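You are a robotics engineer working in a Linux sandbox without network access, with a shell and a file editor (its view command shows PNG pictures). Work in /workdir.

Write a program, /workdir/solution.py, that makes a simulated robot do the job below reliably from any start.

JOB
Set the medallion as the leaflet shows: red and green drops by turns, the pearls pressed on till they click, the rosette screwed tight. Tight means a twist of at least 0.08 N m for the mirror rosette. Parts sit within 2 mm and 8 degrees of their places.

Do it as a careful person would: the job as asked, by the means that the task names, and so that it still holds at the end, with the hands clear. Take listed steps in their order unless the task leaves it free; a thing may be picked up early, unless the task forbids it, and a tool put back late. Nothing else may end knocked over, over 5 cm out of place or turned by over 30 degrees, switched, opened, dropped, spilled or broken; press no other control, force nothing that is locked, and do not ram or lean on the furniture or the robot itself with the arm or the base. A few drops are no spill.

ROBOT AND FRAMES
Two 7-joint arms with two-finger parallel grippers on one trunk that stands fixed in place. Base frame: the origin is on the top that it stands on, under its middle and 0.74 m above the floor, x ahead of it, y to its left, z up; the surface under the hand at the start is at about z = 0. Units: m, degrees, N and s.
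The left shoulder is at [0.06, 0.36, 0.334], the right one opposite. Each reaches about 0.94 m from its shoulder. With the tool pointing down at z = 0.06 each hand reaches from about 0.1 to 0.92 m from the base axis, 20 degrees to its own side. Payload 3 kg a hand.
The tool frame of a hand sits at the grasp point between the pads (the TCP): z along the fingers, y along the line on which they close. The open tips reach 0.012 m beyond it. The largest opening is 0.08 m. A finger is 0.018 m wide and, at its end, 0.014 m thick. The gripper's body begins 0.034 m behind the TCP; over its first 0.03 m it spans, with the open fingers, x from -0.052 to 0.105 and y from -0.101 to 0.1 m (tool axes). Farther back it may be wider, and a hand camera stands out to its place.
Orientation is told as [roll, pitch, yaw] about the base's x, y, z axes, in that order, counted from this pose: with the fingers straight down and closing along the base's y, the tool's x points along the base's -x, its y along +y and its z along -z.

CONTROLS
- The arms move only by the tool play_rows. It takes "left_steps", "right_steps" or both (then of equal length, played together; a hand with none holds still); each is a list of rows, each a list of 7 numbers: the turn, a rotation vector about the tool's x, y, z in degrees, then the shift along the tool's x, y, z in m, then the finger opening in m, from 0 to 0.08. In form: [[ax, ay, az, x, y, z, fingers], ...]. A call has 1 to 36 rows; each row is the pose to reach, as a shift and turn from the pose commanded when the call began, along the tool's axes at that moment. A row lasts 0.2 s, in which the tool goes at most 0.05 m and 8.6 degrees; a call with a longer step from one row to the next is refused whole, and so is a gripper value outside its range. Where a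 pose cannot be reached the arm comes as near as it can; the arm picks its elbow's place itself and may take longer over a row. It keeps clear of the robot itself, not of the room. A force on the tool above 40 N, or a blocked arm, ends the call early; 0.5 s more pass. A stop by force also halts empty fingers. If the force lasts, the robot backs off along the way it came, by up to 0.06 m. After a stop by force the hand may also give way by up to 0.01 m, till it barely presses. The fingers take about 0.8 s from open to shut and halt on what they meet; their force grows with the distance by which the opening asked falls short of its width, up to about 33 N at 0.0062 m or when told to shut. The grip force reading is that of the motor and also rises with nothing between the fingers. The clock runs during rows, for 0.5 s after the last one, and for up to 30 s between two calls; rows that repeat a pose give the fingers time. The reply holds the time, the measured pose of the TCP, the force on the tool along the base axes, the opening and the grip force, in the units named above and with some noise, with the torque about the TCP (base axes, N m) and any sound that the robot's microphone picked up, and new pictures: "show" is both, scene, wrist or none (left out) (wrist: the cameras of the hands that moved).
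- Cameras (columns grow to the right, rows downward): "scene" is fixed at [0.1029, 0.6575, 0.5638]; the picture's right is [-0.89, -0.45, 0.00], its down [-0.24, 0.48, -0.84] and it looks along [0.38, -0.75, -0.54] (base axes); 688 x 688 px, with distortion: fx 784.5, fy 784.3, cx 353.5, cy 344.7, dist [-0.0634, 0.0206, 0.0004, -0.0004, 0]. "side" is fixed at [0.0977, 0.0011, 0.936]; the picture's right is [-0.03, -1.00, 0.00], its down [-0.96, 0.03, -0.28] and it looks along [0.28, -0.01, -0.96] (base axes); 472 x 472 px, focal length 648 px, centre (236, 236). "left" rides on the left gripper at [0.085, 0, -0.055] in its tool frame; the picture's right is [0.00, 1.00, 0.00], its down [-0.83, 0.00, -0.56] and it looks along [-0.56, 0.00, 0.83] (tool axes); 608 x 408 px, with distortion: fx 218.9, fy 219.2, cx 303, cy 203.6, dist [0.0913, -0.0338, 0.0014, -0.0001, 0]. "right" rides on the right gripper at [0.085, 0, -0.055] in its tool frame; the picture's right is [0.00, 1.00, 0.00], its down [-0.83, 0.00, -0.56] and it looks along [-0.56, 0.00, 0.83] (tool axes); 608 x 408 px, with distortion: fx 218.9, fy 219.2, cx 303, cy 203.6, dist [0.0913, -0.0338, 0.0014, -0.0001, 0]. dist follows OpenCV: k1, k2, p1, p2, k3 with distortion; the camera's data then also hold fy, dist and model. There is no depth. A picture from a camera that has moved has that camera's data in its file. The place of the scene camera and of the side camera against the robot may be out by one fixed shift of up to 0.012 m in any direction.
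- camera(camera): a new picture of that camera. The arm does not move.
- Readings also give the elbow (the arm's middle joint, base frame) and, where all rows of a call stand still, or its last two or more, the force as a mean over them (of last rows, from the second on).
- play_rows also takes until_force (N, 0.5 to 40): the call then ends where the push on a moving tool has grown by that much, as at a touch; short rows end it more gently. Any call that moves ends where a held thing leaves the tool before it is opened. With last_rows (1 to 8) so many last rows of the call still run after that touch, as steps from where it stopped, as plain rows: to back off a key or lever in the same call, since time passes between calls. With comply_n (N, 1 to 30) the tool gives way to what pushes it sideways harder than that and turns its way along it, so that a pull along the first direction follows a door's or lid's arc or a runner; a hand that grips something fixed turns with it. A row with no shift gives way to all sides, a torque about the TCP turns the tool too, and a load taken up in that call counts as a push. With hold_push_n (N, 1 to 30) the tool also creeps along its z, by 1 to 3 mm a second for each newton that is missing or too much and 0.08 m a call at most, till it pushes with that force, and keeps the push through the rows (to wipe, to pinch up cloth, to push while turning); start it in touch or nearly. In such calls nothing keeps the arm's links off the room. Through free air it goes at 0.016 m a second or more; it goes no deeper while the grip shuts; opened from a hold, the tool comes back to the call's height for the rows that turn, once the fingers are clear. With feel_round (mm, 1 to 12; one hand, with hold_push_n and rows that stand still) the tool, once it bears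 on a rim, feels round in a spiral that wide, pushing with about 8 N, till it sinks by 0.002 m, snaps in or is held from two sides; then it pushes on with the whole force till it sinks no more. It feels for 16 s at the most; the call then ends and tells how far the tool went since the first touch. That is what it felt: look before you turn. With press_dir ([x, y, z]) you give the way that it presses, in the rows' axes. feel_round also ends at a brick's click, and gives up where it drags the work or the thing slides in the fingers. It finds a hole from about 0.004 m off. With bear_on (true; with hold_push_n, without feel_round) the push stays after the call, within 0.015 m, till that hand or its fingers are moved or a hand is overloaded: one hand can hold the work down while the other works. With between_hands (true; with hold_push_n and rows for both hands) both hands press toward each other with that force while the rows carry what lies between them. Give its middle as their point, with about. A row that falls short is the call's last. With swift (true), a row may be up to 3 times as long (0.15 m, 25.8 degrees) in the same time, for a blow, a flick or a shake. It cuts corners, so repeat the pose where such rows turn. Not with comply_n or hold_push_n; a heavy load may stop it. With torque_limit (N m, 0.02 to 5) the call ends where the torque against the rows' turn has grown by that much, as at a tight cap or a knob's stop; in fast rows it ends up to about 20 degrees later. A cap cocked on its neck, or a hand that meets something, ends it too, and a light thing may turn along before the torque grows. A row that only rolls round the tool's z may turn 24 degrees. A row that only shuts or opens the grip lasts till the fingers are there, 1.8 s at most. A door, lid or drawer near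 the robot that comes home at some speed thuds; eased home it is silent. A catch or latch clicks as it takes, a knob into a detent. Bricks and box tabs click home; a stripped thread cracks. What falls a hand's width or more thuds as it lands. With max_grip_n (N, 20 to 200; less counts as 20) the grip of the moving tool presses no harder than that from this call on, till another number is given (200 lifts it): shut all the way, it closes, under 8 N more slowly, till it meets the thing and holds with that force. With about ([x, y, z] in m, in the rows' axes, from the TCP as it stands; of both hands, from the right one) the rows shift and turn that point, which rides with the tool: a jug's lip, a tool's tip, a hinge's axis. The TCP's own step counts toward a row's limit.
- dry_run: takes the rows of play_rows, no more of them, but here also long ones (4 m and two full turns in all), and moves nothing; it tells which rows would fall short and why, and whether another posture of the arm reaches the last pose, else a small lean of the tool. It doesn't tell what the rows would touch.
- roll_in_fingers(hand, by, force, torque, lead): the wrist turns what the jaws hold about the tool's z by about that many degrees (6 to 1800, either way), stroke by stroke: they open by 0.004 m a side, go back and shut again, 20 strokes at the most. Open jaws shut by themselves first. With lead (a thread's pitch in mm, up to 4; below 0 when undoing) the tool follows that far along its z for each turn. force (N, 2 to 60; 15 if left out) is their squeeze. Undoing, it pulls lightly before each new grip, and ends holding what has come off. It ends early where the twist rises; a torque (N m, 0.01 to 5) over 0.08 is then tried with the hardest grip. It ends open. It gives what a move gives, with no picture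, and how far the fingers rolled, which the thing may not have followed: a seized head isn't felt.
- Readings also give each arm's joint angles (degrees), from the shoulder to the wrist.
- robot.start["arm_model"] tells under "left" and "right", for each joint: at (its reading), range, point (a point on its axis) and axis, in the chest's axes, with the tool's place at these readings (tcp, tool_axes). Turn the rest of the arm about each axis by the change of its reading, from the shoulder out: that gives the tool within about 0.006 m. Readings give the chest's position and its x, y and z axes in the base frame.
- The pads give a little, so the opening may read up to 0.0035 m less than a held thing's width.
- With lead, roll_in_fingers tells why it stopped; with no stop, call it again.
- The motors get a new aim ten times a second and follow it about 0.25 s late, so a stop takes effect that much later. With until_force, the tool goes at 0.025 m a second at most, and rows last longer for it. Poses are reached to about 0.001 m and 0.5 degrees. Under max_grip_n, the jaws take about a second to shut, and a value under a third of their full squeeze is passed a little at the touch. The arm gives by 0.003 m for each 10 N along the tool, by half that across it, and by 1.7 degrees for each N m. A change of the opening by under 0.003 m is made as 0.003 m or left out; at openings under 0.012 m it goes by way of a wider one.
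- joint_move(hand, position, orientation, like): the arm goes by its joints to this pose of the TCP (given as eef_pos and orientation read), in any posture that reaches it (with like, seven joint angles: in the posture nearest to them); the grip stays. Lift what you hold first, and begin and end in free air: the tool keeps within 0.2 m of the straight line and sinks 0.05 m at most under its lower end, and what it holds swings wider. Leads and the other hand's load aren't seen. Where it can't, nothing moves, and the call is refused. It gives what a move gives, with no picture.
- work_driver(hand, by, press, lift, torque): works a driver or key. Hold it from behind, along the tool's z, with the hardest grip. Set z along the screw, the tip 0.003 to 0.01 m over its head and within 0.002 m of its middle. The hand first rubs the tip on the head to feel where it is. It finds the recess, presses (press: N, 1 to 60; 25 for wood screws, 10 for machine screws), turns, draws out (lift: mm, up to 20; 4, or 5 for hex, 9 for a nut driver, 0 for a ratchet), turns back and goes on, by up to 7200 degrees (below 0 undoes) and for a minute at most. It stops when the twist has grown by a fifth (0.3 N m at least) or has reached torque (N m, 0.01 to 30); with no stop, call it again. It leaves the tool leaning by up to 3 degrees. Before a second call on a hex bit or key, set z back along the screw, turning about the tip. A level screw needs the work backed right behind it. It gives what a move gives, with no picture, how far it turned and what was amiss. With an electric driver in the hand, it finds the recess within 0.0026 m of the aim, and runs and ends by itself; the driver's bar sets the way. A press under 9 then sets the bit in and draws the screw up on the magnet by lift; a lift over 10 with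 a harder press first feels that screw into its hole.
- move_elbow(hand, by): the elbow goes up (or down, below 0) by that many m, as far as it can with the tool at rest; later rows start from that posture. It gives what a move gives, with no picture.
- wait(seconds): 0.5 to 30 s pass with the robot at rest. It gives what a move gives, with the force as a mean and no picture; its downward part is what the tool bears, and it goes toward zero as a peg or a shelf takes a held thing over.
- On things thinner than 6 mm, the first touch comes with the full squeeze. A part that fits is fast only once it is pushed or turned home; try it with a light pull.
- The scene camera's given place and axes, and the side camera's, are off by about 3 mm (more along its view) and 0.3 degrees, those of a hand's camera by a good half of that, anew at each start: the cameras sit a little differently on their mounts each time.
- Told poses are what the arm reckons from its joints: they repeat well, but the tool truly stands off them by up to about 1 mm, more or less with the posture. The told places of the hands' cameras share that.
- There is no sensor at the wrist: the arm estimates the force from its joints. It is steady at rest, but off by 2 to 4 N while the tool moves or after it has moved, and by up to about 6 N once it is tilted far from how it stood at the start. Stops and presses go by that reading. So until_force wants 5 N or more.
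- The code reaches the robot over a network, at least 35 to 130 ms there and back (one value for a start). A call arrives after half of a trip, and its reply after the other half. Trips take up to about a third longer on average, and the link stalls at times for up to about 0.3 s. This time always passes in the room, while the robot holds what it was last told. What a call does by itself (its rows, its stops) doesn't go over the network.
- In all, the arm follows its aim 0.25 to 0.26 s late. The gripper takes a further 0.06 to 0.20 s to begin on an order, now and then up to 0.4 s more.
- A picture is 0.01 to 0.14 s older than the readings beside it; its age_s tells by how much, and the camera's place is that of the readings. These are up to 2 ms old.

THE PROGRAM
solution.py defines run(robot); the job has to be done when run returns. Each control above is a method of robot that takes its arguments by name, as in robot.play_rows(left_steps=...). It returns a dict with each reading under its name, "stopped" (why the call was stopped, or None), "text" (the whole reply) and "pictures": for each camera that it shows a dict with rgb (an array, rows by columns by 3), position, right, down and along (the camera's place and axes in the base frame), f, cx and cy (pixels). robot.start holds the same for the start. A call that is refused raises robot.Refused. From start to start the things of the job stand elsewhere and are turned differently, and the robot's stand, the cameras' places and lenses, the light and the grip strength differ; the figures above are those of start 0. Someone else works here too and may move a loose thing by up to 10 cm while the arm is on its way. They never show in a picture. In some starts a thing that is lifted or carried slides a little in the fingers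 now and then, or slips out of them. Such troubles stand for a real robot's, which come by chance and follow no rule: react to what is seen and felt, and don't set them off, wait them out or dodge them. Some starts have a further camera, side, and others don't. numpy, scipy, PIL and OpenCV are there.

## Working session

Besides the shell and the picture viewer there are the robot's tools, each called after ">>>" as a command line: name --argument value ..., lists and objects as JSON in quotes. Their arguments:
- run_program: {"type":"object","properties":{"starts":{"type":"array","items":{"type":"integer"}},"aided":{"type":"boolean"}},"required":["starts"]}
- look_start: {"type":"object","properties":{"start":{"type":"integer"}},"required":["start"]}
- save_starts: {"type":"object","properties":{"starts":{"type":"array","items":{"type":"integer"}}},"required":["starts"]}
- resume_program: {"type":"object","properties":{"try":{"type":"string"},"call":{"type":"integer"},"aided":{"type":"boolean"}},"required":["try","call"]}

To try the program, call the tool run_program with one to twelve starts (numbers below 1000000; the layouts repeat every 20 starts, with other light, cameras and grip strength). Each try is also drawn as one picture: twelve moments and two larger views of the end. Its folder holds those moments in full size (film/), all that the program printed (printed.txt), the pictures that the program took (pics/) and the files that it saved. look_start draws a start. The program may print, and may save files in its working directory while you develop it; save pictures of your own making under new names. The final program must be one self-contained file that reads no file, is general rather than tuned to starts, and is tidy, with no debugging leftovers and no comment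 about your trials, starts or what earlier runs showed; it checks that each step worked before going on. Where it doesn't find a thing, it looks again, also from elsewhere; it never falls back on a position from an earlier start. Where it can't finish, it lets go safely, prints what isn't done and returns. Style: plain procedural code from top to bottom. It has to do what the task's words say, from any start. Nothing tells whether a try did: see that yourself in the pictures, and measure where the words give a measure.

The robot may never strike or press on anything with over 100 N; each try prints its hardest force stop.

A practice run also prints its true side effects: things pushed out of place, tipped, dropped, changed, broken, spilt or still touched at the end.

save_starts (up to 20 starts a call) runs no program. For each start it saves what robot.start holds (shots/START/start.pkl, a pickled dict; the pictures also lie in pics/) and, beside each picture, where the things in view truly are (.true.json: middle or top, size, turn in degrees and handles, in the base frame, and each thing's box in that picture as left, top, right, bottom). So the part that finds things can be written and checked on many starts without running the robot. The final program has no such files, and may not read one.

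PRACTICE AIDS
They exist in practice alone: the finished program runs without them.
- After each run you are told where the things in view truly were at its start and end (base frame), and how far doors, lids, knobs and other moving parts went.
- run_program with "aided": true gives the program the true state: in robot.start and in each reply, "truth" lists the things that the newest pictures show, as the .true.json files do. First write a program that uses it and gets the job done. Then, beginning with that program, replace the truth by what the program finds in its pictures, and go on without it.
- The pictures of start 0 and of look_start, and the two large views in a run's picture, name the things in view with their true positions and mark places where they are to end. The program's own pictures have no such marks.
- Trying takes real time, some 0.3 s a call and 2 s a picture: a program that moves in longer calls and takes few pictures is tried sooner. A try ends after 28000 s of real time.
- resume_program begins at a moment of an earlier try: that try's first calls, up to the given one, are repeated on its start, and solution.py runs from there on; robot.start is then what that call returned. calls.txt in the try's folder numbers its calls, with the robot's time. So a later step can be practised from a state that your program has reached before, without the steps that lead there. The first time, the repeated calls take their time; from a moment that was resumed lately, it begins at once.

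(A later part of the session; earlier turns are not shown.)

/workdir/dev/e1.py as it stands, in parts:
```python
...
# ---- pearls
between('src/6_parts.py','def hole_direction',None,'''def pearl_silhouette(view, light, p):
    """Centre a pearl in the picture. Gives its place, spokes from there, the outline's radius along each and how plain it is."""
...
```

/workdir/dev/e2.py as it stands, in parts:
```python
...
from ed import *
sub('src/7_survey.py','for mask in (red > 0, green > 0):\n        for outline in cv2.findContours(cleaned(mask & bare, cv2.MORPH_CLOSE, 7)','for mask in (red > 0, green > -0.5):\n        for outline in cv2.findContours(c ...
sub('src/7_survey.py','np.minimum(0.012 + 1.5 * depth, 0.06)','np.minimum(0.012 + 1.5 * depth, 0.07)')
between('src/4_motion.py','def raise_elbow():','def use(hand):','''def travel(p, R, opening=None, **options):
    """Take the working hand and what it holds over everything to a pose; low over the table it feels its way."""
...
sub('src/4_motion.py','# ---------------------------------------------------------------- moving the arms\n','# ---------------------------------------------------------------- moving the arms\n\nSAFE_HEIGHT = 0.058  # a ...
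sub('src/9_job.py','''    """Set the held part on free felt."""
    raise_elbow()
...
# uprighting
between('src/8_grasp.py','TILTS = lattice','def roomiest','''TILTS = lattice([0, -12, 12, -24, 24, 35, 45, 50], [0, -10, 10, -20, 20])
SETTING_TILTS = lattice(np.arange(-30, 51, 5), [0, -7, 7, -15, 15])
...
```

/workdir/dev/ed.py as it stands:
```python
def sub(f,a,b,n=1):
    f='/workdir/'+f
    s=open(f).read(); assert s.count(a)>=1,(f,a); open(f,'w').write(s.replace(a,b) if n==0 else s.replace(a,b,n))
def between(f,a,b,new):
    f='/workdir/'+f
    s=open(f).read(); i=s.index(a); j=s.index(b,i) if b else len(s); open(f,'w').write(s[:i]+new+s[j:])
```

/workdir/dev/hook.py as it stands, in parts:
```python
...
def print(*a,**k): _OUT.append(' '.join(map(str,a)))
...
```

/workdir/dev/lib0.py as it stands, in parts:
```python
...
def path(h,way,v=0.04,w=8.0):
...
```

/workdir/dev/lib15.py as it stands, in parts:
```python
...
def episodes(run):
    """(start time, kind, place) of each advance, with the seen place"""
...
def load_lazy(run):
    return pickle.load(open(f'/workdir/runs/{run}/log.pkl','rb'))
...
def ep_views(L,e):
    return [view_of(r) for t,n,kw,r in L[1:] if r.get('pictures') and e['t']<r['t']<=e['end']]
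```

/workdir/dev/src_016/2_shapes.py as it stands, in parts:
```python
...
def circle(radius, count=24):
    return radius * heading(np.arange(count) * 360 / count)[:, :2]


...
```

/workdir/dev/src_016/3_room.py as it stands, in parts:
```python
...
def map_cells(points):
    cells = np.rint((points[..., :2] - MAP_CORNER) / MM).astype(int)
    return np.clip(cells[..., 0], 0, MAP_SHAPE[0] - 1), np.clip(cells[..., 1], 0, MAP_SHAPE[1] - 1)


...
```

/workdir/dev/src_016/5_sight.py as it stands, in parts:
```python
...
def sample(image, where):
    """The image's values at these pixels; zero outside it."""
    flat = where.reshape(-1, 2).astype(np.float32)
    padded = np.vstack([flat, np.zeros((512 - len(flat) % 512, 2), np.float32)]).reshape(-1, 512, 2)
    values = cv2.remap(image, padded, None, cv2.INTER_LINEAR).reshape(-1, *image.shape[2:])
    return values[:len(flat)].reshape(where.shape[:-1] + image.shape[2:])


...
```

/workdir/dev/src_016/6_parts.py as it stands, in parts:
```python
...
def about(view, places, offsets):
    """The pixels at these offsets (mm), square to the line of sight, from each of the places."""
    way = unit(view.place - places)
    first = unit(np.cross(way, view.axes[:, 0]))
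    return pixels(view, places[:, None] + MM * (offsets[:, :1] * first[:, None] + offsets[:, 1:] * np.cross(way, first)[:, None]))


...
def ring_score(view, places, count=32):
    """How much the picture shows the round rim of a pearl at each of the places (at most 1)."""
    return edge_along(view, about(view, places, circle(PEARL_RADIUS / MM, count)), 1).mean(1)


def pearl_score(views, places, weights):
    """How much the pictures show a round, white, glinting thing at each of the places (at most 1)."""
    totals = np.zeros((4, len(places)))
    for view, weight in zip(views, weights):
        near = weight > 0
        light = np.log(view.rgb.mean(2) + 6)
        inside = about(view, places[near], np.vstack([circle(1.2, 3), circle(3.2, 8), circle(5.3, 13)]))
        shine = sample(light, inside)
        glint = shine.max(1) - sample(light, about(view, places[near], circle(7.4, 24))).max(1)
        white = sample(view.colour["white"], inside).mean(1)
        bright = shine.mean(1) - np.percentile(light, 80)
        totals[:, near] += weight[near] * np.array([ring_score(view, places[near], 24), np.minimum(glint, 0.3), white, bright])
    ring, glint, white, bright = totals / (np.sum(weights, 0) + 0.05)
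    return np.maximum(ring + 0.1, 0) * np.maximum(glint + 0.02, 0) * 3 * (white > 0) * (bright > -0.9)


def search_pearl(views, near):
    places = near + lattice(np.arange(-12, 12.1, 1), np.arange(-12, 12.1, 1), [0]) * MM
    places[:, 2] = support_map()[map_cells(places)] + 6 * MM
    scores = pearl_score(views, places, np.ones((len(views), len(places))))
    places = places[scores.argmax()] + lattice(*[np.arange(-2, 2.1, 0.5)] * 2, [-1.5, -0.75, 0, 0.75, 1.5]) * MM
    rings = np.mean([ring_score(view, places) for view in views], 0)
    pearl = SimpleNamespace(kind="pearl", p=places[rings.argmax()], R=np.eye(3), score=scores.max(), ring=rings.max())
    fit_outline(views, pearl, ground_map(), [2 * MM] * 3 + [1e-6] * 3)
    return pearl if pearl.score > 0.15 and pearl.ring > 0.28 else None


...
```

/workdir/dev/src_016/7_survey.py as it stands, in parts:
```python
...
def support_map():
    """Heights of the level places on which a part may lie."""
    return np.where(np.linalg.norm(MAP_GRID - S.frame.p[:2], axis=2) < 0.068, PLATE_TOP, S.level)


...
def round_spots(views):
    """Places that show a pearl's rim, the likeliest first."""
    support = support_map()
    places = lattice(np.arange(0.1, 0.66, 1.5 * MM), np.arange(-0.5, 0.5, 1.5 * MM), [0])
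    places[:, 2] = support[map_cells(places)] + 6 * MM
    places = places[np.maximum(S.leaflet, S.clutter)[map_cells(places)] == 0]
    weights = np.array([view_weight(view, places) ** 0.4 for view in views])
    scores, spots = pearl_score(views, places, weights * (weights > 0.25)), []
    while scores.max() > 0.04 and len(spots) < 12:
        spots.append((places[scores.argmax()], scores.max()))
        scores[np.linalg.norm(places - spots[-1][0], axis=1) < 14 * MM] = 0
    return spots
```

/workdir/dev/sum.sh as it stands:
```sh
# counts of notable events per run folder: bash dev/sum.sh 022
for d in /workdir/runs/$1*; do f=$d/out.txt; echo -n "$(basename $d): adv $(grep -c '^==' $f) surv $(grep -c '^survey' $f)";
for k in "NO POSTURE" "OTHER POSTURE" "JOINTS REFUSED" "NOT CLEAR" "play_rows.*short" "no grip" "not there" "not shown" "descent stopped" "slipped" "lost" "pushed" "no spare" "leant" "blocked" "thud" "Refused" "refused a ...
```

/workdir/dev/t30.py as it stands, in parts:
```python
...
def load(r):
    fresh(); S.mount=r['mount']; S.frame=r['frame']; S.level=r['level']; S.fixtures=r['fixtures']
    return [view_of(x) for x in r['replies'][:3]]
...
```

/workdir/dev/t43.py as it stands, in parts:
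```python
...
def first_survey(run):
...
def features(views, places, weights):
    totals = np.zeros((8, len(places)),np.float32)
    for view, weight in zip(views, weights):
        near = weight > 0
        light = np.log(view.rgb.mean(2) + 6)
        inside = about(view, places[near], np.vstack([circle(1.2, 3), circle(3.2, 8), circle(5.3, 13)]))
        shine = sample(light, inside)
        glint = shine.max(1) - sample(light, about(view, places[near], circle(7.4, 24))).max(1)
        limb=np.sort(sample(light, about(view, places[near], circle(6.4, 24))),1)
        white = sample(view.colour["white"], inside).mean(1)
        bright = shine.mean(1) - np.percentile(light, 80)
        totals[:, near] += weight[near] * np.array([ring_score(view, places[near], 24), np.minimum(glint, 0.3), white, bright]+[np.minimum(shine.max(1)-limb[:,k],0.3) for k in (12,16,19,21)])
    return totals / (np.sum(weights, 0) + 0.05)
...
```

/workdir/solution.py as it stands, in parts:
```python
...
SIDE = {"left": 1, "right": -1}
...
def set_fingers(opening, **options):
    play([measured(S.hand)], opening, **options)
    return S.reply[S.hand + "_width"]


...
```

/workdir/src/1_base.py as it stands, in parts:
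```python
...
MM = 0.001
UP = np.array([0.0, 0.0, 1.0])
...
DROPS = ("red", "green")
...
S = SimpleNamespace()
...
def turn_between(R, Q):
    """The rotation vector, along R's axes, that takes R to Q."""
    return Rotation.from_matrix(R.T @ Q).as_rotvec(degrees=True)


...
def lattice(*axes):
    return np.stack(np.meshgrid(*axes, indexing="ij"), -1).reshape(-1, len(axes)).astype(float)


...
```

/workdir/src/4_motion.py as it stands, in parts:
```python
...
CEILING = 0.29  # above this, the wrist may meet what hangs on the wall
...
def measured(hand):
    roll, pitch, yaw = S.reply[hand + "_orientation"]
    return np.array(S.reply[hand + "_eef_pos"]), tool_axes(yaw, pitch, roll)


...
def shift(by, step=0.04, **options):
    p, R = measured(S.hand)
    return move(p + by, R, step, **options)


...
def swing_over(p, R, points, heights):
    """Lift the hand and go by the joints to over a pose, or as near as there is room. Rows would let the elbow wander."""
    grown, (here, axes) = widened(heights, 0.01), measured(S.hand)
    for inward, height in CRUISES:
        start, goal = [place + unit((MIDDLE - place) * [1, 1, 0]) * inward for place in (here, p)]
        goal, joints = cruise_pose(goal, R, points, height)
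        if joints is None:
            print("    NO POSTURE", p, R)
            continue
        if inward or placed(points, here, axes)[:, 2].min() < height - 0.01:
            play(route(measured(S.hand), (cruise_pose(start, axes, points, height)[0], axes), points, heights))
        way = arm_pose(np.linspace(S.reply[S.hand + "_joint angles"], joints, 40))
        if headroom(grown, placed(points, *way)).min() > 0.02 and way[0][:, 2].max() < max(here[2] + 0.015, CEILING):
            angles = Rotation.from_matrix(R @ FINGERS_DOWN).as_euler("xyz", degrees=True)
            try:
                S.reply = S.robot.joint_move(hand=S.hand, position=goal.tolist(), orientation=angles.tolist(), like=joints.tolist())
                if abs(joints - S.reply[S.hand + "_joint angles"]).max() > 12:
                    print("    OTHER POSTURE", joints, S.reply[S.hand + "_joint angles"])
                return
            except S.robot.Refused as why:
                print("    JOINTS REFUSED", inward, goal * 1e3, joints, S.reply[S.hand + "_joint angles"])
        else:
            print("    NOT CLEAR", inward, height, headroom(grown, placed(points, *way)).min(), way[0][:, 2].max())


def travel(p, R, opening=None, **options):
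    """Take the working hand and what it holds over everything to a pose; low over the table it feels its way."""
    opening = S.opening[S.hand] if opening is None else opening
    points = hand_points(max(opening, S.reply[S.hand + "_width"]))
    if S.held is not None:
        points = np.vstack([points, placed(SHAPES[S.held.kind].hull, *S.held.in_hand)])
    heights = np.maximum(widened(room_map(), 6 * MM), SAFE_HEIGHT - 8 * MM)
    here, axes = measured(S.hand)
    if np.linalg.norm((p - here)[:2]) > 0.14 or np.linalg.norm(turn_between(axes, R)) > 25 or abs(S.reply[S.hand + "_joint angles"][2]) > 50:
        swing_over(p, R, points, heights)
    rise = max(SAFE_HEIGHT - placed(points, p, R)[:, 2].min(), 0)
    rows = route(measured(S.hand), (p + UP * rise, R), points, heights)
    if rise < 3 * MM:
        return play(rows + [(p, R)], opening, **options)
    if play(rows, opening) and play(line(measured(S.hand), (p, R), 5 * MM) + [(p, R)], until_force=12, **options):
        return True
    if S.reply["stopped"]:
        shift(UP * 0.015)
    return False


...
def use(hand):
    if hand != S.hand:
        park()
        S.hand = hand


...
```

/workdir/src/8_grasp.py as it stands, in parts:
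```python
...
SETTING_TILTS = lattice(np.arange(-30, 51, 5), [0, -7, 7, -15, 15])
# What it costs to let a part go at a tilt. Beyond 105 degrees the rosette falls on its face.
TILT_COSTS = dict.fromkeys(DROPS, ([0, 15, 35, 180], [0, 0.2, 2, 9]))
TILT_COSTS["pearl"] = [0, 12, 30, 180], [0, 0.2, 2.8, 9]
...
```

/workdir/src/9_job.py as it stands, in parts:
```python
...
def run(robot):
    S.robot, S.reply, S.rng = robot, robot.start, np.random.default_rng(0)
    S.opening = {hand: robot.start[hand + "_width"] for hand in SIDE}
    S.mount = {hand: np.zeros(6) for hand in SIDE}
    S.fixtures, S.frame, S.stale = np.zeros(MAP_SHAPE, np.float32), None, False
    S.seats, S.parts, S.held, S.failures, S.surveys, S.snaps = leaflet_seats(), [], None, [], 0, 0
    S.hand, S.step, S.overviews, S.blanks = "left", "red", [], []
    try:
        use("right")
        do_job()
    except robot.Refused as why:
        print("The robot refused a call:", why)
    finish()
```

```bash
cd /workdir && cat > dev/t44.py <<'EOF'
import pickle,numpy as np
D=pickle.load(open('/workdir/dev/pf.pkl','rb'))
def var(k,a=0.02,b=0.1): return lambda F: np.maximum(F[0]+b,0)*np.maximum(F[k]+a,0)*3*(F[2]>0)*(F[3]>-0.9)
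V={'old':var(1),'p50':var(4),'p67':var(5),'p79':var(6),'p88':var(7),'p67b0':var(5,0,0),'p79b0':var(6,0,0),'p88b0':var(7,0,0),'p88b-.05':var(7,0,-.05)}
for name,f in V.items():
    T=[];Fa=[];rank=[]
    for run,(P,F,tr) in D.items():
        s=f(F).copy(); pe=np.array([c for c,n in tr.items() if 'drilled' in n]); ot=np.array([c for c,n in tr.items() if 'drilled' not in n])
        t=[s[np.linalg.norm(P[:,:2]-c[:2],axis=1)<0.008].max(initial=0) for c in pe]
        s[np.linalg.norm(P[:,None,:2]-pe[:,:2],axis=2).min(1)<0.016]=0
        s[np.linalg.norm(P[:,None,:2]-ot[:,:2],axis=2).min(1)<0.009]=0
        fa=[]
        for _ in range(8):
            k=s.argmax(); fa.append(s[k]); s[np.linalg.norm(P-P[k],axis=1)<0.014]=0
        T+=t; Fa.append(fa); rank.append(int(np.sum(np.array(fa)>=min(t))))
    print(name,'true low',np.sort(T)[:8].round(2),'false med',np.median(Fa,0).round(2)[[0,1,3,7]],'max',np.max(Fa).round(2),'ahead',rank)
EOF
python dev/t44.py
```

```text
old true low [0.09 0.11 0.13 0.14 0.14 0.15 0.15 0.18] false med [0.09 0.05 0.03 0.03] max 0.21 ahead [0, 0, 0, 0, 2, 0, 0, 0, 0, 0, 0, 0, 0, 0, 0, 0, 0, 2]
p50 true low [0.25 0.26 0.28 0.29 0.34 0.34 0.35 0.35] false med [0.3  0.22 0.18 0.15] max 0.57 ahead [0, 0, 0, 1, 0, 0, 4, 0, 1, 0, 0, 1, 2, 1, 0, 0, 0, 0]
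p67 true low [0.2  0.23 0.25 0.25 0.27 0.28 0.3  0.3 ] false med [0.19 0.16 0.13 0.09] max 0.3 ahead [0, 0, 0, 0, 0, 0, 0, 0, 0, 0, 0, 0, 0, 0, 0, 0, 0, 0]
p79 true low [0.11 0.15 0.15 0.18 0.18 0.2  0.21 0.23] false med [0.15 0.13 0.05 0.04] max 0.3 ahead [0, 0, 0, 0, 1, 1, 0, 0, 0, 0, 0, 0, 0, 0, 0, 0, 0, 3]
p88 true low [0.07 0.11 0.12 0.12 0.12 0.13 0.14 0.16] false med [0.12 0.09 0.04 0.03] max 0.28 ahead [0, 0, 0, 1, 2, 1, 0, 0, 0, 0, 0, 0, 0, 0, 0, 0, 0, 3]
p67b0 true low [0.13 0.14 0.15 0.17 0.17 0.18 0.2  0.21] false med [0.11 0.08 0.06 0.04] max 0.2 ahead [0, 0, 0, 0, 0, 0, 0, 0, 0, 0, 0, 0, 0, 0, 0, 0, 0, 0]
p79b0 true low [0.06 0.08 0.09 0.11 0.11 0.12 0.15 0.15] false med [0.07 0.06 0.02 0.02] max 0.2 ahead [0, 0, 0, 0, 1, 0, 0, 0, 0, 0, 0, 0, 0, 0, 0, 0, 0, 3]
p88b0 true low [0.03 0.06 0.06 0.07 0.08 0.08 0.09 0.09] false med [0.06 0.04 0.01 0.01] max 0.18 ahead [0, 0, 0, 0, 2, 1, 0, 0, 0, 0, 0, 0, 0, 0, 0, 0, 0, 3]
p88b-.05 true low [0.02 0.04 0.05 0.05 0.06 0.07 0.07 0.07] false med [0.03 0.02 0.01 0.01] max 0.14 ahead [0, 0, 0, 0, 2, 0, 1, 0, 0, 0, 0, 0, 0, 0, 0, 0, 0, 3]
```

```bash
cd /workdir && cat > /tmp/e.py <<'EOF'
import sys; sys.path.insert(0,'/workdir/dev')
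from ed import *
sub('src/6_parts.py','''        glint = shine.max(1) - sample(light, about(view, places[near], circle(7.4, 24))).max(1)
''','''        glint = shine.max(1) - np.sort(sample(light, about(view, places[near], circle(6.4, 24))))[:, 16]
''')
sub('src/6_parts.py','np.maximum(ring + 0.1, 0) * np.maximum(glint + 0.02, 0) * 3','np.maximum(ring, 0) * np.maximum(glint, 0) * 3')
sub('src/7_survey.py','scores.max() > 0.04','scores.max() > 0.06')
EOF
python /tmp/e.py; cat > dev/t45.py <<'EOF'
exec(open('/workdir/dev/t43.py').read().split("if __name__")[0])
yes,no=[],[]
for d in sorted(glob.glob('/workdir/runs/01[679]_*')+glob.glob('/workdir/runs/022_*')):
    run=os.path.basename(d); first_survey(run); L=load_lazy(run)
    E=episodes(run); heads=[l for l in open(d+'/out.txt') if l.startswith('==')]
    for e,h in zip(E,heads):
        if ' pearl ' not in h: continue
        near=np.array(list(map(float,h.split('[')[1].strip(' ]\n').split())))*MM
        there=e['p'] is not None
        if there and near[2]>0.01: continue
        views=ep_views(L,e)[:3]
        if len(views)<3: continue
        places = near + lattice(np.arange(-12, 12.1, 1), np.arange(-12, 12.1, 1), [0]) * MM
        places[:, 2] = support_map()[map_cells(places)] + 6 * MM
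        scores = pearl_score(views, places, np.ones((len(views), len(places))))
        places = places[scores.argmax()] + lattice(*[np.arange(-2, 2.1, 0.5)] * 2, [-1.5, -0.75, 0, 0.75, 1.5]) * MM
        rings = np.mean([ring_score(view, places) for view in views], 0)
        (yes if there else no).append((round(float(scores.max()),2),round(float(rings.max()),2)))
print('true',sorted(yes)[:14]); print('false',sorted(no)[::-1][:14],len(no))
EOF
time python dev/t45.py
```

```text
true [(0.36, 0.62), (0.4, 0.48), (0.4, 0.56), (0.44, 0.57), (0.46, 0.54), (0.46, 0.64), (0.47, 0.65), (0.51, 0.62), (0.51, 0.63), (0.52, 0.64), (0.52, 0.79), (0.53, 0.61), (0.53, 0.62), (0.53, 0.63)]
false [(0.18, 0.21), (0.14, 0.21), (0.14, 0.14), (0.13, 0.26), (0.13, 0.24), (0.13, 0.15), (0.13, 0.15), (0.12, 0.18), (0.12, 0.16), (0.11, 0.18), (0.11, 0.16), (0.1, 0.16), (0.1, 0.14), (0.08, 0.12)] 48
real	1m14.351s
user	1m13.397s
sys	0m3.364s
```

```bash
cd /workdir && cat > /tmp/e.py <<'EOF'
import sys; sys.path.insert(0,'/workdir/dev')
from ed import *
sub('src/6_parts.py','pearl.score > 0.15 and pearl.ring > 0.28','pearl.score > 0.2 and pearl.ring > 0.32')
sub('src/4_motion.py','''    if np.linalg.norm((p - here)[:2]) > 0.14 or np.linalg.norm(turn_between(axes, R)) > 25 or abs(S.reply[S.hand + "_joint angles"][2]) > 50:
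''','''    far = np.linalg.norm((p - here)[:2]) > 0.14 or np.linalg.norm(turn_between(axes, R)) > 25
    if (far and S.held is None) or abs(S.reply[S.hand + "_joint angles"][2]) > 50:
''')
sub('src/4_motion.py','''to a pose; low over the table it feels its way."""''','''to a pose.

    A part is carried low, so that it can't fall far. Low over the table the hand feels its way.
    """''')
sub('src/4_motion.py','max(here[2] + 0.015, CEILING)','CEILING')
sub('src/8_grasp.py','''# What it costs to let a part go at a tilt. Beyond 105 degrees the rosette falls on its face.
TILT_COSTS = dict.fromkeys(DROPS, ([0, 15, 35, 180], [0, 0.2, 2, 9]))''','''# What it costs to let a part go at a tilt. Beyond about 110 degrees a drop or the rosette falls on its face.
TILT_COSTS = dict.fromkeys(DROPS, ([0, 15, 35, 100, 110, 118, 180], [0, 0.2, 2, 5, 5.8, 8.5, 9.5]))''')
sub('src/9_job.py','''    S.hand, S.step, S.overviews, S.blanks = "left", "red", [], []
    try:
        use("right")
''','''    S.step, S.overviews, S.blanks = "red", [], []
    try:
        for S.hand in ("right", "left"):
            shift(UP * min(CEILING - 0.03 - measured(S.hand)[0][2], 0))
        use("right")
''')
EOF
python /tmp/e.py; bash dev/build.sh
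```

```text
(no output)
```

>>> run_program --starts '[115,116,119,109]'

```text
start 115: the program ran to its end; ended at 1233 s after 817 calls; force stops 0; side effects: none; picture: runs/023_start115/film.png
truly, at the start (base frame, m): red drop stone middle [0.483, -0.13, 0.012], turned -138.0 degrees; green drop stone middle [0.245, -0.175, 0.017], turned -141.0 degrees; red drop stone middle [0.318, 0.191, 0.017], turned 154.0 degrees; green drop stone middle [0.483, -0.011, 0.012], turned -33.0 degrees; red drop stone middle [0.366, -0.221, 0.017], turned -172.0 degrees; green drop stone middle [0.489, -0.221, 0.007], turned -30.0 degrees; half drilled pearl middle [0.35, 0.155, 0.017], turned 90.0 degrees; half drilled pearl middle [0.35, 0.062, 0.017], turned -86.0 degrees; half drilled pearl middle [0.224, 0.143, 0.007], turned 1.0 degrees; half drilled pearl middle [0.346, -0.136, 0.017], turned -62.0 degrees; half drilled pearl middle [0.282, -0.297, 0.007], turned -141.0 degrees; half drilled pearl middle [0.219, -0.076, 0.007], turned 35.0 degrees; mirror rosette middle [0.437, -0.181, 0.022], turned 171.0 degrees; medallion leaflet middle [0.618, -0.034, 0.133], turned -90.0 degrees; pink kurti middle [0.375, -0.573, 0.032], its own corners (two of the hem, then the upper outer ends) [[0.37, -0.494, 0.001], [0.378, -0.566, 0.001], [0.276, -0.622, 0.001], [0.451, -0.518, 0.001]], the middle of its top edge [0.352, -0.657, 0.005], 20% lying open; medallion frame middle [0.37, -0.04, 0.026], turned -90.0 degrees
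truly, at the end (base frame, m): red drop stone middle [0.396, -0.027, 0.041], turned 33.0 degrees; green drop stone middle [0.396, -0.056, 0.041], turned -29.0 degrees; red drop stone middle [0.346, -0.027, 0.041], turned 149.0 degrees; green drop stone middle [0.346, -0.056, 0.041], turned -150.0 degrees; red drop stone middle [0.371, -0.071, 0.041], turned -89.0 degrees; green drop stone middle [0.371, -0.012, 0.041], turned 90.0 degrees; half drilled pearl middle [0.344, -0.087, 0.043], turned 95.0 degrees; half drilled pearl middle [0.397, 0.005, 0.043], turned -115.0 degrees; half drilled pearl middle [0.318, -0.041, 0.043], turned -15.0 degrees; half drilled pearl middle [0.344, 0.005, 0.043], turned -18.0 degrees; half drilled pearl middle [0.424, -0.041, 0.043], turned 146.0 degrees; half drilled pearl middle [0.397, -0.087, 0.043], turned 155.0 degrees; mirror rosette middle [0.371, -0.041, 0.046], turned -165.0 degrees; pink kurti middle [0.375, -0.573, 0.032], its own corners (two of the hem, then the upper outer ends) [[0.37, -0.494, 0.001], [0.378, -0.566, 0.001], [0.276, -0.622, 0.001], [0.451, -0.518, 0.001]], the middle of its top edge [0.352, -0.657, 0.005], 20% lying open; teal end bead middle [0.335, 0.511, 0.01], turned 90.0 degrees; pearl thread middle [0.408, 0.413, 0.005]
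END 1233.1 []

start 116: the program ran to its end; ended at 0 s after 2 calls; force stops 0; side effects: none; picture: runs/023_start116/film.png
truly, at the start (base frame, m): red drop stone middle [0.41, 0.11, 0.017], turned -21.0 degrees; green drop stone middle [0.246, -0.187, 0.017], turned 110.0 degrees; red drop stone middle [0.259, -0.036, 0.017], turned 102.0 degrees; green drop stone middle [0.458, 0.1, 0.017], turned 48.0 degrees; red drop stone middle [0.501, -0.131, 0.007], turned -58.0 degrees; green drop stone middle [0.368, -0.14, 0.017], turned 142.0 degrees; half drilled pearl middle [0.35, 0.155, 0.017], turned 90.0 degrees; half drilled pearl middle [0.358, 0.124, 0.017], turned -74.0 degrees; half drilled pearl middle [0.25, 0.155, 0.017], turned 60.0 degrees; half drilled pearl middle [0.378, -0.203, 0.017], turned 115.0 degrees; half drilled pearl middle [0.331, -0.288, 0.007], turned -53.0 degrees; half drilled pearl middle [0.246, -0.116, 0.017], turned -122.0 degrees; mirror rosette middle [0.442, -0.211, 0.022], turned -36.0 degrees; reel holder middle [0.53, 0.34, 0.023], turned -90.0 degrees; pearl thread middle [0.408, 0.413, 0.005]; medallion leaflet middle [0.627, -0.016, 0.133], turned -91.0 degrees
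truly, at the end (base frame, m): red drop stone middle [0.41, 0.11, 0.017], turned -21.0 degrees; green drop stone middle [0.246, -0.187, 0.017], turned 110.0 degrees; red drop stone middle [0.259, -0.036, 0.017], turned 102.0 degrees; green drop stone middle [0.458, 0.1, 0.017], turned 48.0 degrees; red drop stone middle [0.501, -0.131, 0.007], turned -58.0 degrees; green drop stone middle [0.368, -0.14, 0.017], turned 142.0 degrees; half drilled pearl middle [0.35, 0.155, 0.017], turned 90.0 degrees; half drilled pearl middle [0.358, 0.124, 0.017], turned -74.0 degrees; half drilled pearl middle [0.25, 0.155, 0.017], turned 60.0 degrees; half drilled pearl middle [0.378, -0.203, 0.017], turned 115.0 degrees; half drilled pearl middle [0.331, -0.288, 0.007], turned -53.0 degrees; half drilled pearl middle [0.246, -0.116, 0.017], turned -122.0 degrees; mirror rosette middle [0.442, -0.211, 0.022], turned -36.0 degrees; reel holder middle [0.53, 0.34, 0.023], turned -90.0 degrees; pearl thread middle [0.408, 0.413, 0.005]; medallion leaflet middle [0.627, -0.016, 0.133], turned -91.0 degrees
^^^^^^^^^^^^^^^^^^^^^^^^^^^^^^^^^^^
  File "solution.py", line 312, in play
    S.reply = S.robot.play_rows(**{S.hand + "_steps": rows_for(batch)}, **options)
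              ~~~~~~~~~~~~~~~~~^^^^^^^^^^^^^^^^^^^^^^^^^^^^^^^^^^^^^^^^^^^^^^^^^^^
  File "solution.py", line 1722, in g
    t=_tm.time(); r=f(**kw); r['real']=_tm.time()-t
                    ~^^^^^^
           ~~~~~~~~~~~~^^
Refused: 0.0801 is not a number from 0 to 0.08

start 119: the program ran to its end; ended at 1168 s after 774 calls; force stops 0; side effects: none; picture: runs/023_start119/film.png
truly, at the start (base frame, m): red drop stone middle [0.474, 0.109, 0.017], turned -156.0 degrees; green drop stone middle [0.327, -0.339, 0.007], turned 106.0 degrees; red drop stone middle [0.265, 0.006, 0.017], turned -73.0 degrees; green drop stone middle [0.46, 0.176, 0.017], turned -57.0 degrees; red drop stone middle [0.488, -0.252, 0.007], turned -71.0 degrees; green drop stone middle [0.491, -0.097, 0.007], turned -48.0 degrees; half drilled pearl middle [0.35, 0.155, 0.017], turned 90.0 degrees; half drilled pearl middle [0.368, 0.089, 0.017], turned -13.0 degrees; half drilled pearl middle [0.317, 0.117, 0.017], turned -110.0 degrees; half drilled pearl middle [0.355, -0.175, 0.017], turned 90.0 degrees; half drilled pearl middle [0.226, -0.24, 0.007], turned -69.0 degrees; half drilled pearl middle [0.236, -0.129, 0.017], turned -13.0 degrees; mirror rosette middle [0.422, -0.222, 0.022], turned -150.0 degrees; medallion leaflet middle [0.622, -0.034, 0.133], turned -91.0 degrees; reel holder middle [0.53, 0.34, 0.023], turned -90.0 degrees; medallion frame middle [0.37, -0.04, 0.026], turned -90.0 degrees
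truly, at the end (base frame, m): red drop stone middle [0.395, -0.028, 0.041], turned 31.0 degrees; green drop stone middle [0.395, -0.056, 0.041], turned -29.0 degrees; red drop stone middle [0.37, -0.071, 0.041], turned -89.0 degrees; green drop stone middle [0.346, -0.057, 0.041], turned -149.0 degrees; red drop stone middle [0.345, -0.028, 0.041], turned 149.0 degrees; green drop stone middle [0.37, -0.013, 0.041], turned 91.0 degrees; half drilled pearl middle [0.343, 0.003, 0.043], turned 146.0 degrees; half drilled pearl middle [0.344, -0.088, 0.043], turned -117.0 degrees; half drilled pearl middle [0.397, -0.088, 0.043], turned -78.0 degrees; half drilled pearl middle [0.396, 0.004, 0.043], turned 75.0 degrees; half drilled pearl middle [0.423, -0.042, 0.043], turned -68.0 degrees; half drilled pearl middle [0.317, -0.043, 0.043], turned -69.0 degrees; mirror rosette middle [0.37, -0.042, 0.046], turned -122.0 degrees; pink kurti middle [0.374, -0.573, 0.032], its own corners (two of the hem, then the upper outer ends) [[0.37, -0.494, 0.001], [0.378, -0.566, 0.001], [0.276, -0.622, 0.001], [0.451, -0.518, 0.001]], the middle of its top edge [0.351, -0.657, 0.005], 20% lying open; pearl thread middle [0.408, 0.413, 0.005]; reel holder middle [0.53, 0.34, 0.023], turned -90.0 degrees
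END 1167.5 []

start 109: the program ran to its end; ended at 1415 s after 963 calls; force stops 0; side effects: none; picture: runs/023_start109/film.png
truly, at the start (base frame, m): red drop stone middle [0.467, 0.094, 0.017], turned 60.0 degrees; green drop stone middle [0.369, -0.333, 0.007], turned 139.0 degrees; red drop stone middle [0.3, -0.156, 0.017], turned 55.0 degrees; green drop stone middle [0.482, -0.105, 0.013], turned -3.0 degrees; red drop stone middle [0.402, -0.241, 0.017], turned 49.0 degrees; green drop stone middle [0.449, -0.241, 0.017], turned -164.0 degrees; half drilled pearl middle [0.35, 0.155, 0.017], turned 90.0 degrees; half drilled pearl middle [0.352, 0.09, 0.017], turned 90.0 degrees; half drilled pearl middle [0.257, 0.182, 0.017], turned -93.0 degrees; half drilled pearl middle [0.341, -0.188, 0.017], turned -13.0 degrees; half drilled pearl middle [0.289, -0.306, 0.007], turned 121.0 degrees; half drilled pearl middle [0.217, -0.063, 0.007], turned 60.0 degrees; mirror rosette middle [0.409, -0.183, 0.022], turned 178.0 degrees; reel holder middle [0.53, 0.34, 0.023], turned -90.0 degrees; medallion leaflet middle [0.62, -0.028, 0.133], turned -88.0 degrees; pearl thread middle [0.408, 0.413, 0.005]
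truly, at the end (base frame, m): red drop stone middle [0.368, -0.07, 0.041], turned -91.0 degrees; green drop stone middle [0.369, -0.011, 0.041], turned 90.0 degrees; red drop stone middle [0.394, -0.027, 0.041], turned 29.0 degrees; green drop stone middle [0.393, -0.056, 0.041], turned -31.0 degrees; red drop stone middle [0.344, -0.026, 0.041], turned 148.0 degrees; green drop stone middle [0.344, -0.055, 0.041], turned -152.0 degrees; half drilled pearl middle [0.343, 0.006, 0.043], turned 104.0 degrees; half drilled pearl middle [0.342, -0.086, 0.043], turned 93.0 degrees; half drilled pearl middle [0.396, 0.005, 0.043], turned -149.0 degrees; half drilled pearl middle [0.395, -0.087, 0.043], turned 47.0 degrees; half drilled pearl middle [0.316, -0.04, 0.043], turned 56.0 degrees; half drilled pearl middle [0.422, -0.041, 0.043], turned -75.0 degrees; mirror rosette middle [0.369, -0.041, 0.046], turned -168.0 degrees; pink kurti middle [0.375, -0.573, 0.032], its own corners (two of the hem, then the upper outer ends) [[0.37, -0.494, 0.001], [0.378, -0.566, 0.001], [0.276, -0.622, 0.001], [0.451, -0.518, 0.001]], the middle of its top edge [0.352, -0.657, 0.005], 20% lying open; teal end bead middle [0.335, 0.511, 0.01], turned 90.0 degrees; pearl thread middle [0.408, 0.413, 0.005]
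END 1414.9 []
```

```bash
cd /workdir; bash dev/sum.sh 023; grep -h "fingers rolled" runs/023_*/out.txt | sed -E 's/.*rolled: ([0-9.]+) . strokes: ([0-9]+)(.*)/\1/' | tr '\n' ' '; cat src/6_parts.py | sed -n '1,/^def about/p'; sed -n '/^def hole_direction/,$p' src/6_parts.py
```

```text
023_start109: adv 21 surv 2 | JOINTS REFUSED 4 | NOT CLEAR 6 | not there 1 | pushed 4
023_start115: adv 19 surv 1 | OTHER POSTURE 1 | JOINTS REFUSED 4 | NOT CLEAR 5 | not there 1 | pushed 1
023_start116: adv 0 surv 0 | NOT CLEAR 2 | Refused 2 | refused a call 1
023_start119: adv 17 surv 3 | JOINTS REFUSED 5 | NOT CLEAR 19 | play_rows.*short 6 | not there 2 | pushed 1
540.0 390.0 12.0 12.0 12.0 12.0 12.0 12.0 12.0 12.0 12.0 12.0 12.0 1.0 2.0 540.0 390.0 12.0 12.0 12.0 12.0 12.0 12.0 12.0 12.0 12.0 12.0 12.0 1.0 2.0 540.0 390.0 12.0 12.0 12.0 12.0 12.0 12.0 12.0 12.0 12.0 12.0 12.0 1.0 2.0 

# ---------------------------------------------------------------- how a part lies

FREE_FIT = [0.005, 0.005, 0.005, 0.2, 0.2, 0.2]
LEVEL_FIT = [0.005, 0.005, 0.0002, 1e-6, 1e-6, 0.2]


def colour_score(views, kind, places, axes, count=400):
    """For each pose: the area (mm2) of the part that has the right colour in the pictures, less the area that hasn't."""
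    shape = SHAPES[kind]
    points, total = placed(shape.spots[:count], places, axes), 0
    for view in views:
        way = np.einsum("ni,nij->nj", unit(view.place - places), axes)
        weight = np.maximum(way @ shape.normals[:count].T, 0) * shape.in_sight[(way @ DIRECTIONS.T).argmax(1), :count]
        where = pixels(view, points)
        for index, colour in enumerate(shape.colours):
            mine = shape.piece[:count] == index
            total = total + np.sum(weight[:, mine] * sample(view.colour[colour], where[:, mine]), 1)
    return total * shape.spot_area * 400 / count / len(views)


def search_by_colour(views, kind, near):
    """A few well-fitting poses of a drop or the rosette about a place, the best first."""
    axes = Rotation.random(2400, rng=S.rng).as_matrix()
    axes[:400] = turn(UP * S.rng.uniform(0, 360, (400, 1)))
    places = near + S.rng.normal(0, 2.5 * MM, (len(axes), 3))
    scores = colour_score(views, kind, places, axes, 100)
    for keep, count, step in [(60, 100, 1), (50, 100, 1), (40, 100, 0.8), (30, 100, 0.6), (20, 200, 0.5), (16, 200, 0.4),
                              (12, 200, 0.3), (8, 400, 0.25), (6, 400, 0.2), (4, 400, 0.15), (4, 400, 0.1)]:
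        best = np.argsort(-scores)[:keep]
        if keep in (50, 30, 16):
            places[best[-4:]], axes[best[-4:]] = places[best[:4]], axes[best[:4]] @ turn(UP * 180)
        jolts = S.rng.normal(0, step, (keep, 24, 6)) * (np.arange(24) > 0)[:, None]
        places = (places[best, None] + jolts[..., :3] * 2 * MM).reshape(-1, 3)
        axes = turn(jolts[..., 3:].reshape(-1, 3) * 16) @ np.repeat(axes[best], 24, 0)
        scores = colour_score(views, kind, places, axes, count)
        best = scores.reshape(keep, 24).argmax(1) + 24 * np.arange(keep)
        places, axes, scores = places[best], axes[best], scores[best]
    return [SimpleNamespace(kind=kind, p=places[k], R=axes[k], area=scores[k]) for k in np.argsort(-scores)]


def other_tilts(views, guess):
    """A round part at many tilts about a guess, each shifted to where its colours fit best."""
    axes = turn(swing(UP, DIRECTIONS[DIRECTIONS @ guess.R[:, 2] > 0.4]))
    places = np.tile(guess.p, (len(axes), 1))
    for step in (3, 2, 1, 0.5):
        tried = places[:, None] + lattice(*[[0, -step, step]] * 3) * MM
        scores = colour_score(views, guess.kind, tried.reshape(-1, 3), np.repeat(axes, 27, 0), 200)
        places = tried[np.arange(len(axes)), scores.reshape(-1, 27).argmax(1)]
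    return [SimpleNamespace(kind=guess.kind, p=p, R=R) for p, R in zip(places, axes)]


def fit_outline(views, part, heights, freedom):
    """Move the part till its outline lies on the edges in the pictures. Gives how well it fits."""
    moved = np.zeros(6)
    for window in (2.5, 1.5, 1.2):
        slopes, profiles = [], []
        for view in views:
            points, tangents = part_outline(view, part.kind, part.p, part.R)
            keep = in_sight(view, points, heights)
            rates, profile = edge_profiles(view, view.rgb, points[keep], tangents[keep])
            slopes.append(body_slopes(rates, points[keep], part.p))
            profiles.append(profile)
        change, quality = settle_on_edges(np.vstack(slopes), np.vstack(profiles), freedom, window, -moved)
        nudge(part, change)
        moved += change
    return quality


def rate_pose(views, part, heights, freedom):
    """Fit the pose to the edges; then rate it by edges, by colours and by whether it rests on anything."""
    part.fit = fit_outline(views, part, heights, freedom)
    part.area = colour_score(views, part.kind, part.p[None], part.R[None])[0]
    gap = headroom(heights, placed(SHAPES[part.kind].spots, part.p, part.R))
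    part.rating = 2 * part.area / (abs(part.area) + 450) + part.fit - 0.04 * np.clip(abs(gap) / MM - 1.5, 0, 5)
    return part


def identify(views, near):
    """The drop or rosette that the pictures show about this place, or None."""
    heights, support = ground_map(), support_map()
    for view in views:
        for metal in ("gold", "brass"):
            view.colour[metal] = np.minimum(view.colour[metal], 1 - frame_pixels(view))
    guesses = [guess for kind in ("red", "green", "rosette") for guess in search_by_colour(views, kind, near)]
    best = max(guesses, key=lambda guess: guess.area)
    guesses += search_by_colour(views, best.kind, np.append(best.p[:2], near[2]))
    poses = []
    for guess in sorted(guesses, key=lambda guess: -guess.area)[:6]:
        if guess.R[2, 2] > 0.8:
            p = np.append(guess.p[:2], support[map_cells(guess.p)] + SHAPES[guess.kind].bottom)
            level = SimpleNamespace(kind=guess.kind, p=p, R=turn(UP * bearing(guess.R[:, 0])))
            poses.append(rate_pose(views, level, heights, LEVEL_FIT))
            level.rating += 0.1
        poses.append(rate_pose(views, guess, heights, FREE_FIT))
    if best.kind == "rosette" and best.R[2, 2] < 0.3:
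        poses += [rate_pose(views, guess, heights, FREE_FIT) for guess in other_tilts(views, best)]
    best = max(poses, key=lambda pose: pose.rating)
    around = [sample(view.colour[SHAPES[best.kind].colours[-1]], about(view, best.p[None], circle(21))) > 0 for view in views]
    return best if best.area > 50 and (best.kind == "rosette" or np.mean(around) < 0.25) else None


def about(view, places, offsets):
def hole_direction(views, near):
    """Where a pearl's hole points, by the notch that its flat makes in the outline and by its dark mouth; and how plainly."""
    holes, evidence = spread_directions(2500), 0
    sideways = unit(np.cross(holes, [3, 5, 1]))
    around = np.stack([a * sideways + b * np.cross(holes, sideways) for a, b in circle(3.3 * MM, 8)])
    for view in views:
        light = np.log(view.rgb[..., :2].mean(2) + 30)
        light = np.minimum(light, 0.1 + np.median(sample(light, about(view, near[None], circle(3.5)))))
        p, spokes, radius, plain = pearl_silhouette(view, light, near)
        outward, facing = holes @ spokes.T, holes @ unit(view.place - p)
        middle = np.arctan2(facing[:, None], outward)
        half = np.arccos(np.minimum(PEARL_FLAT / np.hypot(facing[:, None], outward), 1))
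        rims = PEARL_RADIUS * np.where(outward > PEARL_FLAT, np.cos([half + middle, half - abs(middle)]), 1)
        notched, whole = [1 / (1 + (miss / (0.22 * MM)) ** 2) for miss in (abs(radius - rims).min(0), radius - PEARL_RADIUS)]
        mouth = p + holes * 5.5 * MM
        dark = np.sort(sample(light, pixels(view, mouth + around)), 0)[1] - sample(light, pixels(view, mouth))
        evidence = evidence + (notched - whole) @ plain + 6 * np.clip(2 * facing - 0.9, 0, 1) * np.clip(dark * 4 - 0.4, -0.5, 1.5)
    return holes[evidence.argmax()], evidence.max()
```

```bash
cd /workdir && grep -n "roll_in" runs/023_start115/calls.txt | tail -5 | cut -c1-150; ls dev | tr '\n' ' '; grep -ln "torque" dev/x*.py | head
```

```text
797:797 1171.9 s roll_in_fingers
798:798 1177.8 s roll_in_fingers
799:799 1183.5 s roll_in_fingers
800:800 1197.0 s roll_in_fingers
801:801 1217.5 s roll_in_fingers
build.sh c1.py c2.py cal.pkl e1.py e2.py ed.py env.py hook.py kin.py lib0.py lib15.py lib21.py log.sh lst.py main.py pearls.pkl pf.pkl rosettes.pkl sheet.py sheet2.py src_016 sum.sh surveys.pkl t1.py t10.py t11.py t12.py t13.py t14.py t15.py t16.py t17.py t18.py t19.py t2.py t20.py t21.py t22.py t23.py t24.py t25.py t26.py t27.py t28.py t29.py t3.py t30.py t31.py t32.py t33.py t34.py t35.py t36.py t37.py t38.py t39.py t4.py t40.py t41.py t42.py t43.py t44.py t45.py t5.py t6.py t7.py t8.py t9.py x1.py x2.py x3.py x4.py x_reach.py dev/x3.py
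```

```bash
cd /workdir && cat > dev/x_tw.py <<'EOF'

def run(robot):
    S.robot, S.reply = robot, robot.start
    S.hand = min(SIDE, key=lambda h: robot.start[h+'_eef_pos'][2]); h=S.hand
    S.opening = {hand: robot.start[hand+'_width'] for hand in SIDE}
    print(robot.start['text'][-300:])
    def tq(): return np.mean([robot.wait(seconds=0.5)[h+'_wrist_torque'][2] for _ in range(3)])
    t0=tq(); set_fingers(0.0); print('open %.3f shut %.3f'%(t0,tq()))
    for sign,n in PLAN:
        out=[]
        for k in range(n):
            S.reply=robot.play_rows(**{h+'_steps':[[0,0,sign*2*t,0,0,0,0] for t in (0.5,1,1,1)]})
            out.append('%.0f:%.3f'%(S.reply[h+'_orientation'][2],S.reply[h+'_wrist_torque'][2]-t0))
        print(sign,' '.join(out))
PLAN=[(-1,20),(1,32)]
EOF
cat src/*.py dev/x_tw.py > solution.py; python -c "import solution"
```

```text
(no output)
```

>>> resume_program --try "023_start115" --call 801 --aided true

```text
start 115: the program crashed; ended at 1223 s after 4 calls; force stops 0; side effects: md rosette is still touched; picture: runs/024_start115/film.png
truly, at the start (base frame, m): red drop stone middle [0.483, -0.13, 0.012], turned -138.0 degrees; green drop stone middle [0.245, -0.175, 0.017], turned -141.0 degrees; red drop stone middle [0.318, 0.191, 0.017], turned 154.0 degrees; green drop stone middle [0.483, -0.011, 0.012], turned -33.0 degrees; red drop stone middle [0.366, -0.221, 0.017], turned -172.0 degrees; green drop stone middle [0.489, -0.221, 0.007], turned -30.0 degrees; half drilled pearl middle [0.35, 0.155, 0.017], turned 90.0 degrees; half drilled pearl middle [0.35, 0.062, 0.017], turned -86.0 degrees; half drilled pearl middle [0.224, 0.143, 0.007], turned 1.0 degrees; half drilled pearl middle [0.346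, -0.136, 0.017], turned -62.0 degrees; half drilled pearl middle [0.282, -0.297, 0.007], turned -141.0 degrees; half drilled pearl middle [0.219, -0.076, 0.007], turned 35.0 degrees; mirror rosette middle [0.437, -0.181, 0.022], turned 171.0 degrees; medallion leaflet middle [0.618, -0.034, 0.133], turned -90.0 degrees; pink kurti middle [0.375, -0.573, 0.032], its own corners (two of the hem, then the upper outer ends) [[0.37, -0.494, 0.001], [0.378, -0.566, 0.001], [0.276, -0.622, 0.001], [0.451, -0.518, 0.001]], the middle of its top edge [0.352, -0.657, 0.005], 20% lying open; medallion frame middle [0.37, -0.04, 0.026], turned -90.0 degrees
truly, at the end (base frame, m): red drop stone middle [0.396, -0.025, 0.041], turned 32.0 degrees; green drop stone middle [0.396, -0.055, 0.041], turned -30.0 degrees; red drop stone middle [0.346, -0.026, 0.041], turned 148.0 degrees; green drop stone middle [0.346, -0.055, 0.041], turned -148.0 degrees; red drop stone middle [0.372, -0.069, 0.041], turned -87.0 degrees; green drop stone middle [0.371, -0.011, 0.041], turned 90.0 degrees; half drilled pearl middle [0.345, -0.086, 0.043], turned 91.0 degrees; half drilled pearl middle [0.397, 0.006, 0.043], turned -115.0 degrees; half drilled pearl middle [0.318, -0.041, 0.043], turned -15.0 degrees; half drilled pearl middle [0.344, 0.005, 0.043], turned -17.0 degrees; half drilled pearl middle [0.424, -0.04, 0.043], turned 145.0 degrees; half drilled pearl middle [0.398, -0.086, 0.043], turned 153.0 degrees; mirror rosette middle [0.371, -0.04, 0.046], turned -165.0 degrees; medallion frame middle [0.371, -0.04, 0.026], turned -90.0 degrees; blue setting board middle [0.355, -0.04, 0.009], turned -90.0 degrees; teal end bead middle [0.335, 0.511, 0.01], turned 90.0 degrees
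e: 0.1
right_joint angles: [66.1, 17.6, -17.1, 146.5, 17.1, 17.1, 72.1]
right_elbow: [0.151, -0.214, 0.6109]
chest position: [0.0, -0.0, 0.3339]
chest axes: [[1.0, 0.0, 0.0], [0.0, 1.0, 0.0], [0.0, 0.0, 1.0]]
fingers rolled: 2.0
strokes: 2
stopped: the twist at the wrist rose to the torque asked for
Traceback (most recent call last):
  File "solution.py", line 1718, in run
    t0=tq(); set_fingers(0.0); print('open %.3f shut %.3f'%(t0,tq()))
             ~~~~~~~~~~~^^^^^
  File "solution.py", line 339, in set_fingers
    play([measured(S.hand)], opening, **options)
    ~~~~^^^^^^^^^^^^^^^^^^^^^^^^^^^^^^^^^^^^^^^^
  File "solution.py", line 313, in play
    S.snaps += "snap" in S.reply["text"] or "click" in S.reply["text"]
    ^^^^^^^
AttributeError: 'types.SimpleNamespace' object has no attribute 'snaps'
```

```bash
cd /workdir && sed -i 's/    S.robot, S.reply = robot, robot.start/    S.robot, S.reply, S.snaps = robot, robot.start, 0/' dev/x_tw.py && cat src/*.py dev/x_tw.py > solution.py
```

```text
(no output)
```

>>> resume_program --try "023_start115" --call 801 --aided true

```text
start 115: the program ran to its end; ended at 1298 s after 59 calls; force stops 0; side effects: md rosette is still touched; picture: runs/025_start115/film.png
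truly, at the start (base frame, m): red drop stone middle [0.483, -0.13, 0.012], turned -138.0 degrees; green drop stone middle [0.245, -0.175, 0.017], turned -141.0 degrees; red drop stone middle [0.318, 0.191, 0.017], turned 154.0 degrees; green drop stone middle [0.483, -0.011, 0.012], turned -33.0 degrees; red drop stone middle [0.366, -0.221, 0.017], turned -172.0 degrees; green drop stone middle [0.489, -0.221, 0.007], turned -30.0 degrees; half drilled pearl middle [0.35, 0.155, 0.017], turned 90.0 degrees; half drilled pearl middle [0.35, 0.062, 0.017], turned -86.0 degrees; half drilled pearl middle [0.224, 0.143, 0.007], turned 1.0 degrees; half drilled pearl middle [0.346, -0.136, 0.017], turned -62.0 degrees; half drilled pearl middle [0.282, -0.297, 0.007], turned -141.0 degrees; half drilled pearl middle [0.219, -0.076, 0.007], turned 35.0 degrees; mirror rosette middle [0.437, -0.181, 0.022], turned 171.0 degrees; medallion leaflet middle [0.618, -0.034, 0.133], turned -90.0 degrees; pink kurti middle [0.375, -0.573, 0.032], its own corners (two of the hem, then the upper outer ends) [[0.37, -0.494, 0.001], [0.378, -0.566, 0.001], [0.276, -0.622, 0.001], [0.451, -0.518, 0.001]], the middle of its top edge [0.352, -0.657, 0.005], 20% lying open; medallion frame middle [0.37, -0.04, 0.026], turned -90.0 degrees
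truly, at the end (base frame, m): red drop stone middle [0.4, -0.034, 0.041], turned 14.0 degrees; green drop stone middle [0.391, -0.062, 0.041], turned -47.0 degrees; red drop stone middle [0.352, -0.019, 0.041], turned 131.0 degrees; green drop stone middle [0.343, -0.047, 0.041], turned -166.0 degrees; red drop stone middle [0.363, -0.069, 0.041], turned -105.0 degrees; green drop stone middle [0.38, -0.013, 0.041], turned 72.0 degrees; half drilled pearl middle [0.332, -0.077, 0.043], turned 74.0 degrees; half drilled pearl middle [0.41, -0.005, 0.043], turned -133.0 degrees; half drilled pearl middle [0.321, -0.025, 0.043], turned -32.0 degrees; half drilled pearl middle [0.36, 0.011, 0.043], turned -35.0 degrees; half drilled pearl middle [0.383, -0.092, 0.043], turned 136.0 degrees; mirror rosette middle [0.371, -0.041, 0.046], turned 173.0 degrees; medallion frame middle [0.371, -0.041, 0.026], turned -107.0 degrees; blue setting board middle [0.355, -0.04, 0.009], turned -90.0 degrees; teal end bead middle [0.335, 0.511, 0.01], turned 90.0 degrees; medallion leaflet middle [0.618, -0.034, 0.133], turned -90.0 degrees
e: 0.1
right_joint angles: [66.1, 17.6, -17.1, 146.5, 17.1, 17.1, 72.1]
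right_elbow: [0.151, -0.214, 0.6109]
chest position: [0.0, -0.0, 0.3339]
chest axes: [[1.0, 0.0, 0.0], [0.0, 1.0, 0.0], [0.0, 0.0, 1.0]]
fingers rolled: 2.0
strokes: 2
stopped: the twist at the wrist rose to the torque asked for
open 0.173 shut 0.170
-1 -37:-0.233 -35:-0.133 -33:-0.263 -31:-0.193 -29:-0.153 -27:-0.253 -25:-0.193 -23:-0.143 -21:-0.103 -19:-0.063 -17:-0.123 -15:0.017 -13:-0.173 -11:-0.093 -8:-0.083 -7:0.007 -4:-0.113 -2:-0.053 -1:-0.043 1:-0.063
1 -1:-0.033 -2:-0.043 -5:-0.093 -6:0.007 -8:-0.133 -11:-0.083 -13:-0.153 -14:-0.153 -16:-0.013 -18:0.047 -20:0.027 -22:0.027 -24:-0.053 -26:-0.053 -28:0.057 -30:-0.103 -32:0.037 -35:0.007 -36:-0.033 -38:0.037 -40:0.017 -43:0.097 -44:0.117 -46:0.217 -48:0.157 -50:0.097 -52:0.127 -54:0.067 -56:0.327 -58:0.127 -60:0.117 -62:0.137
```

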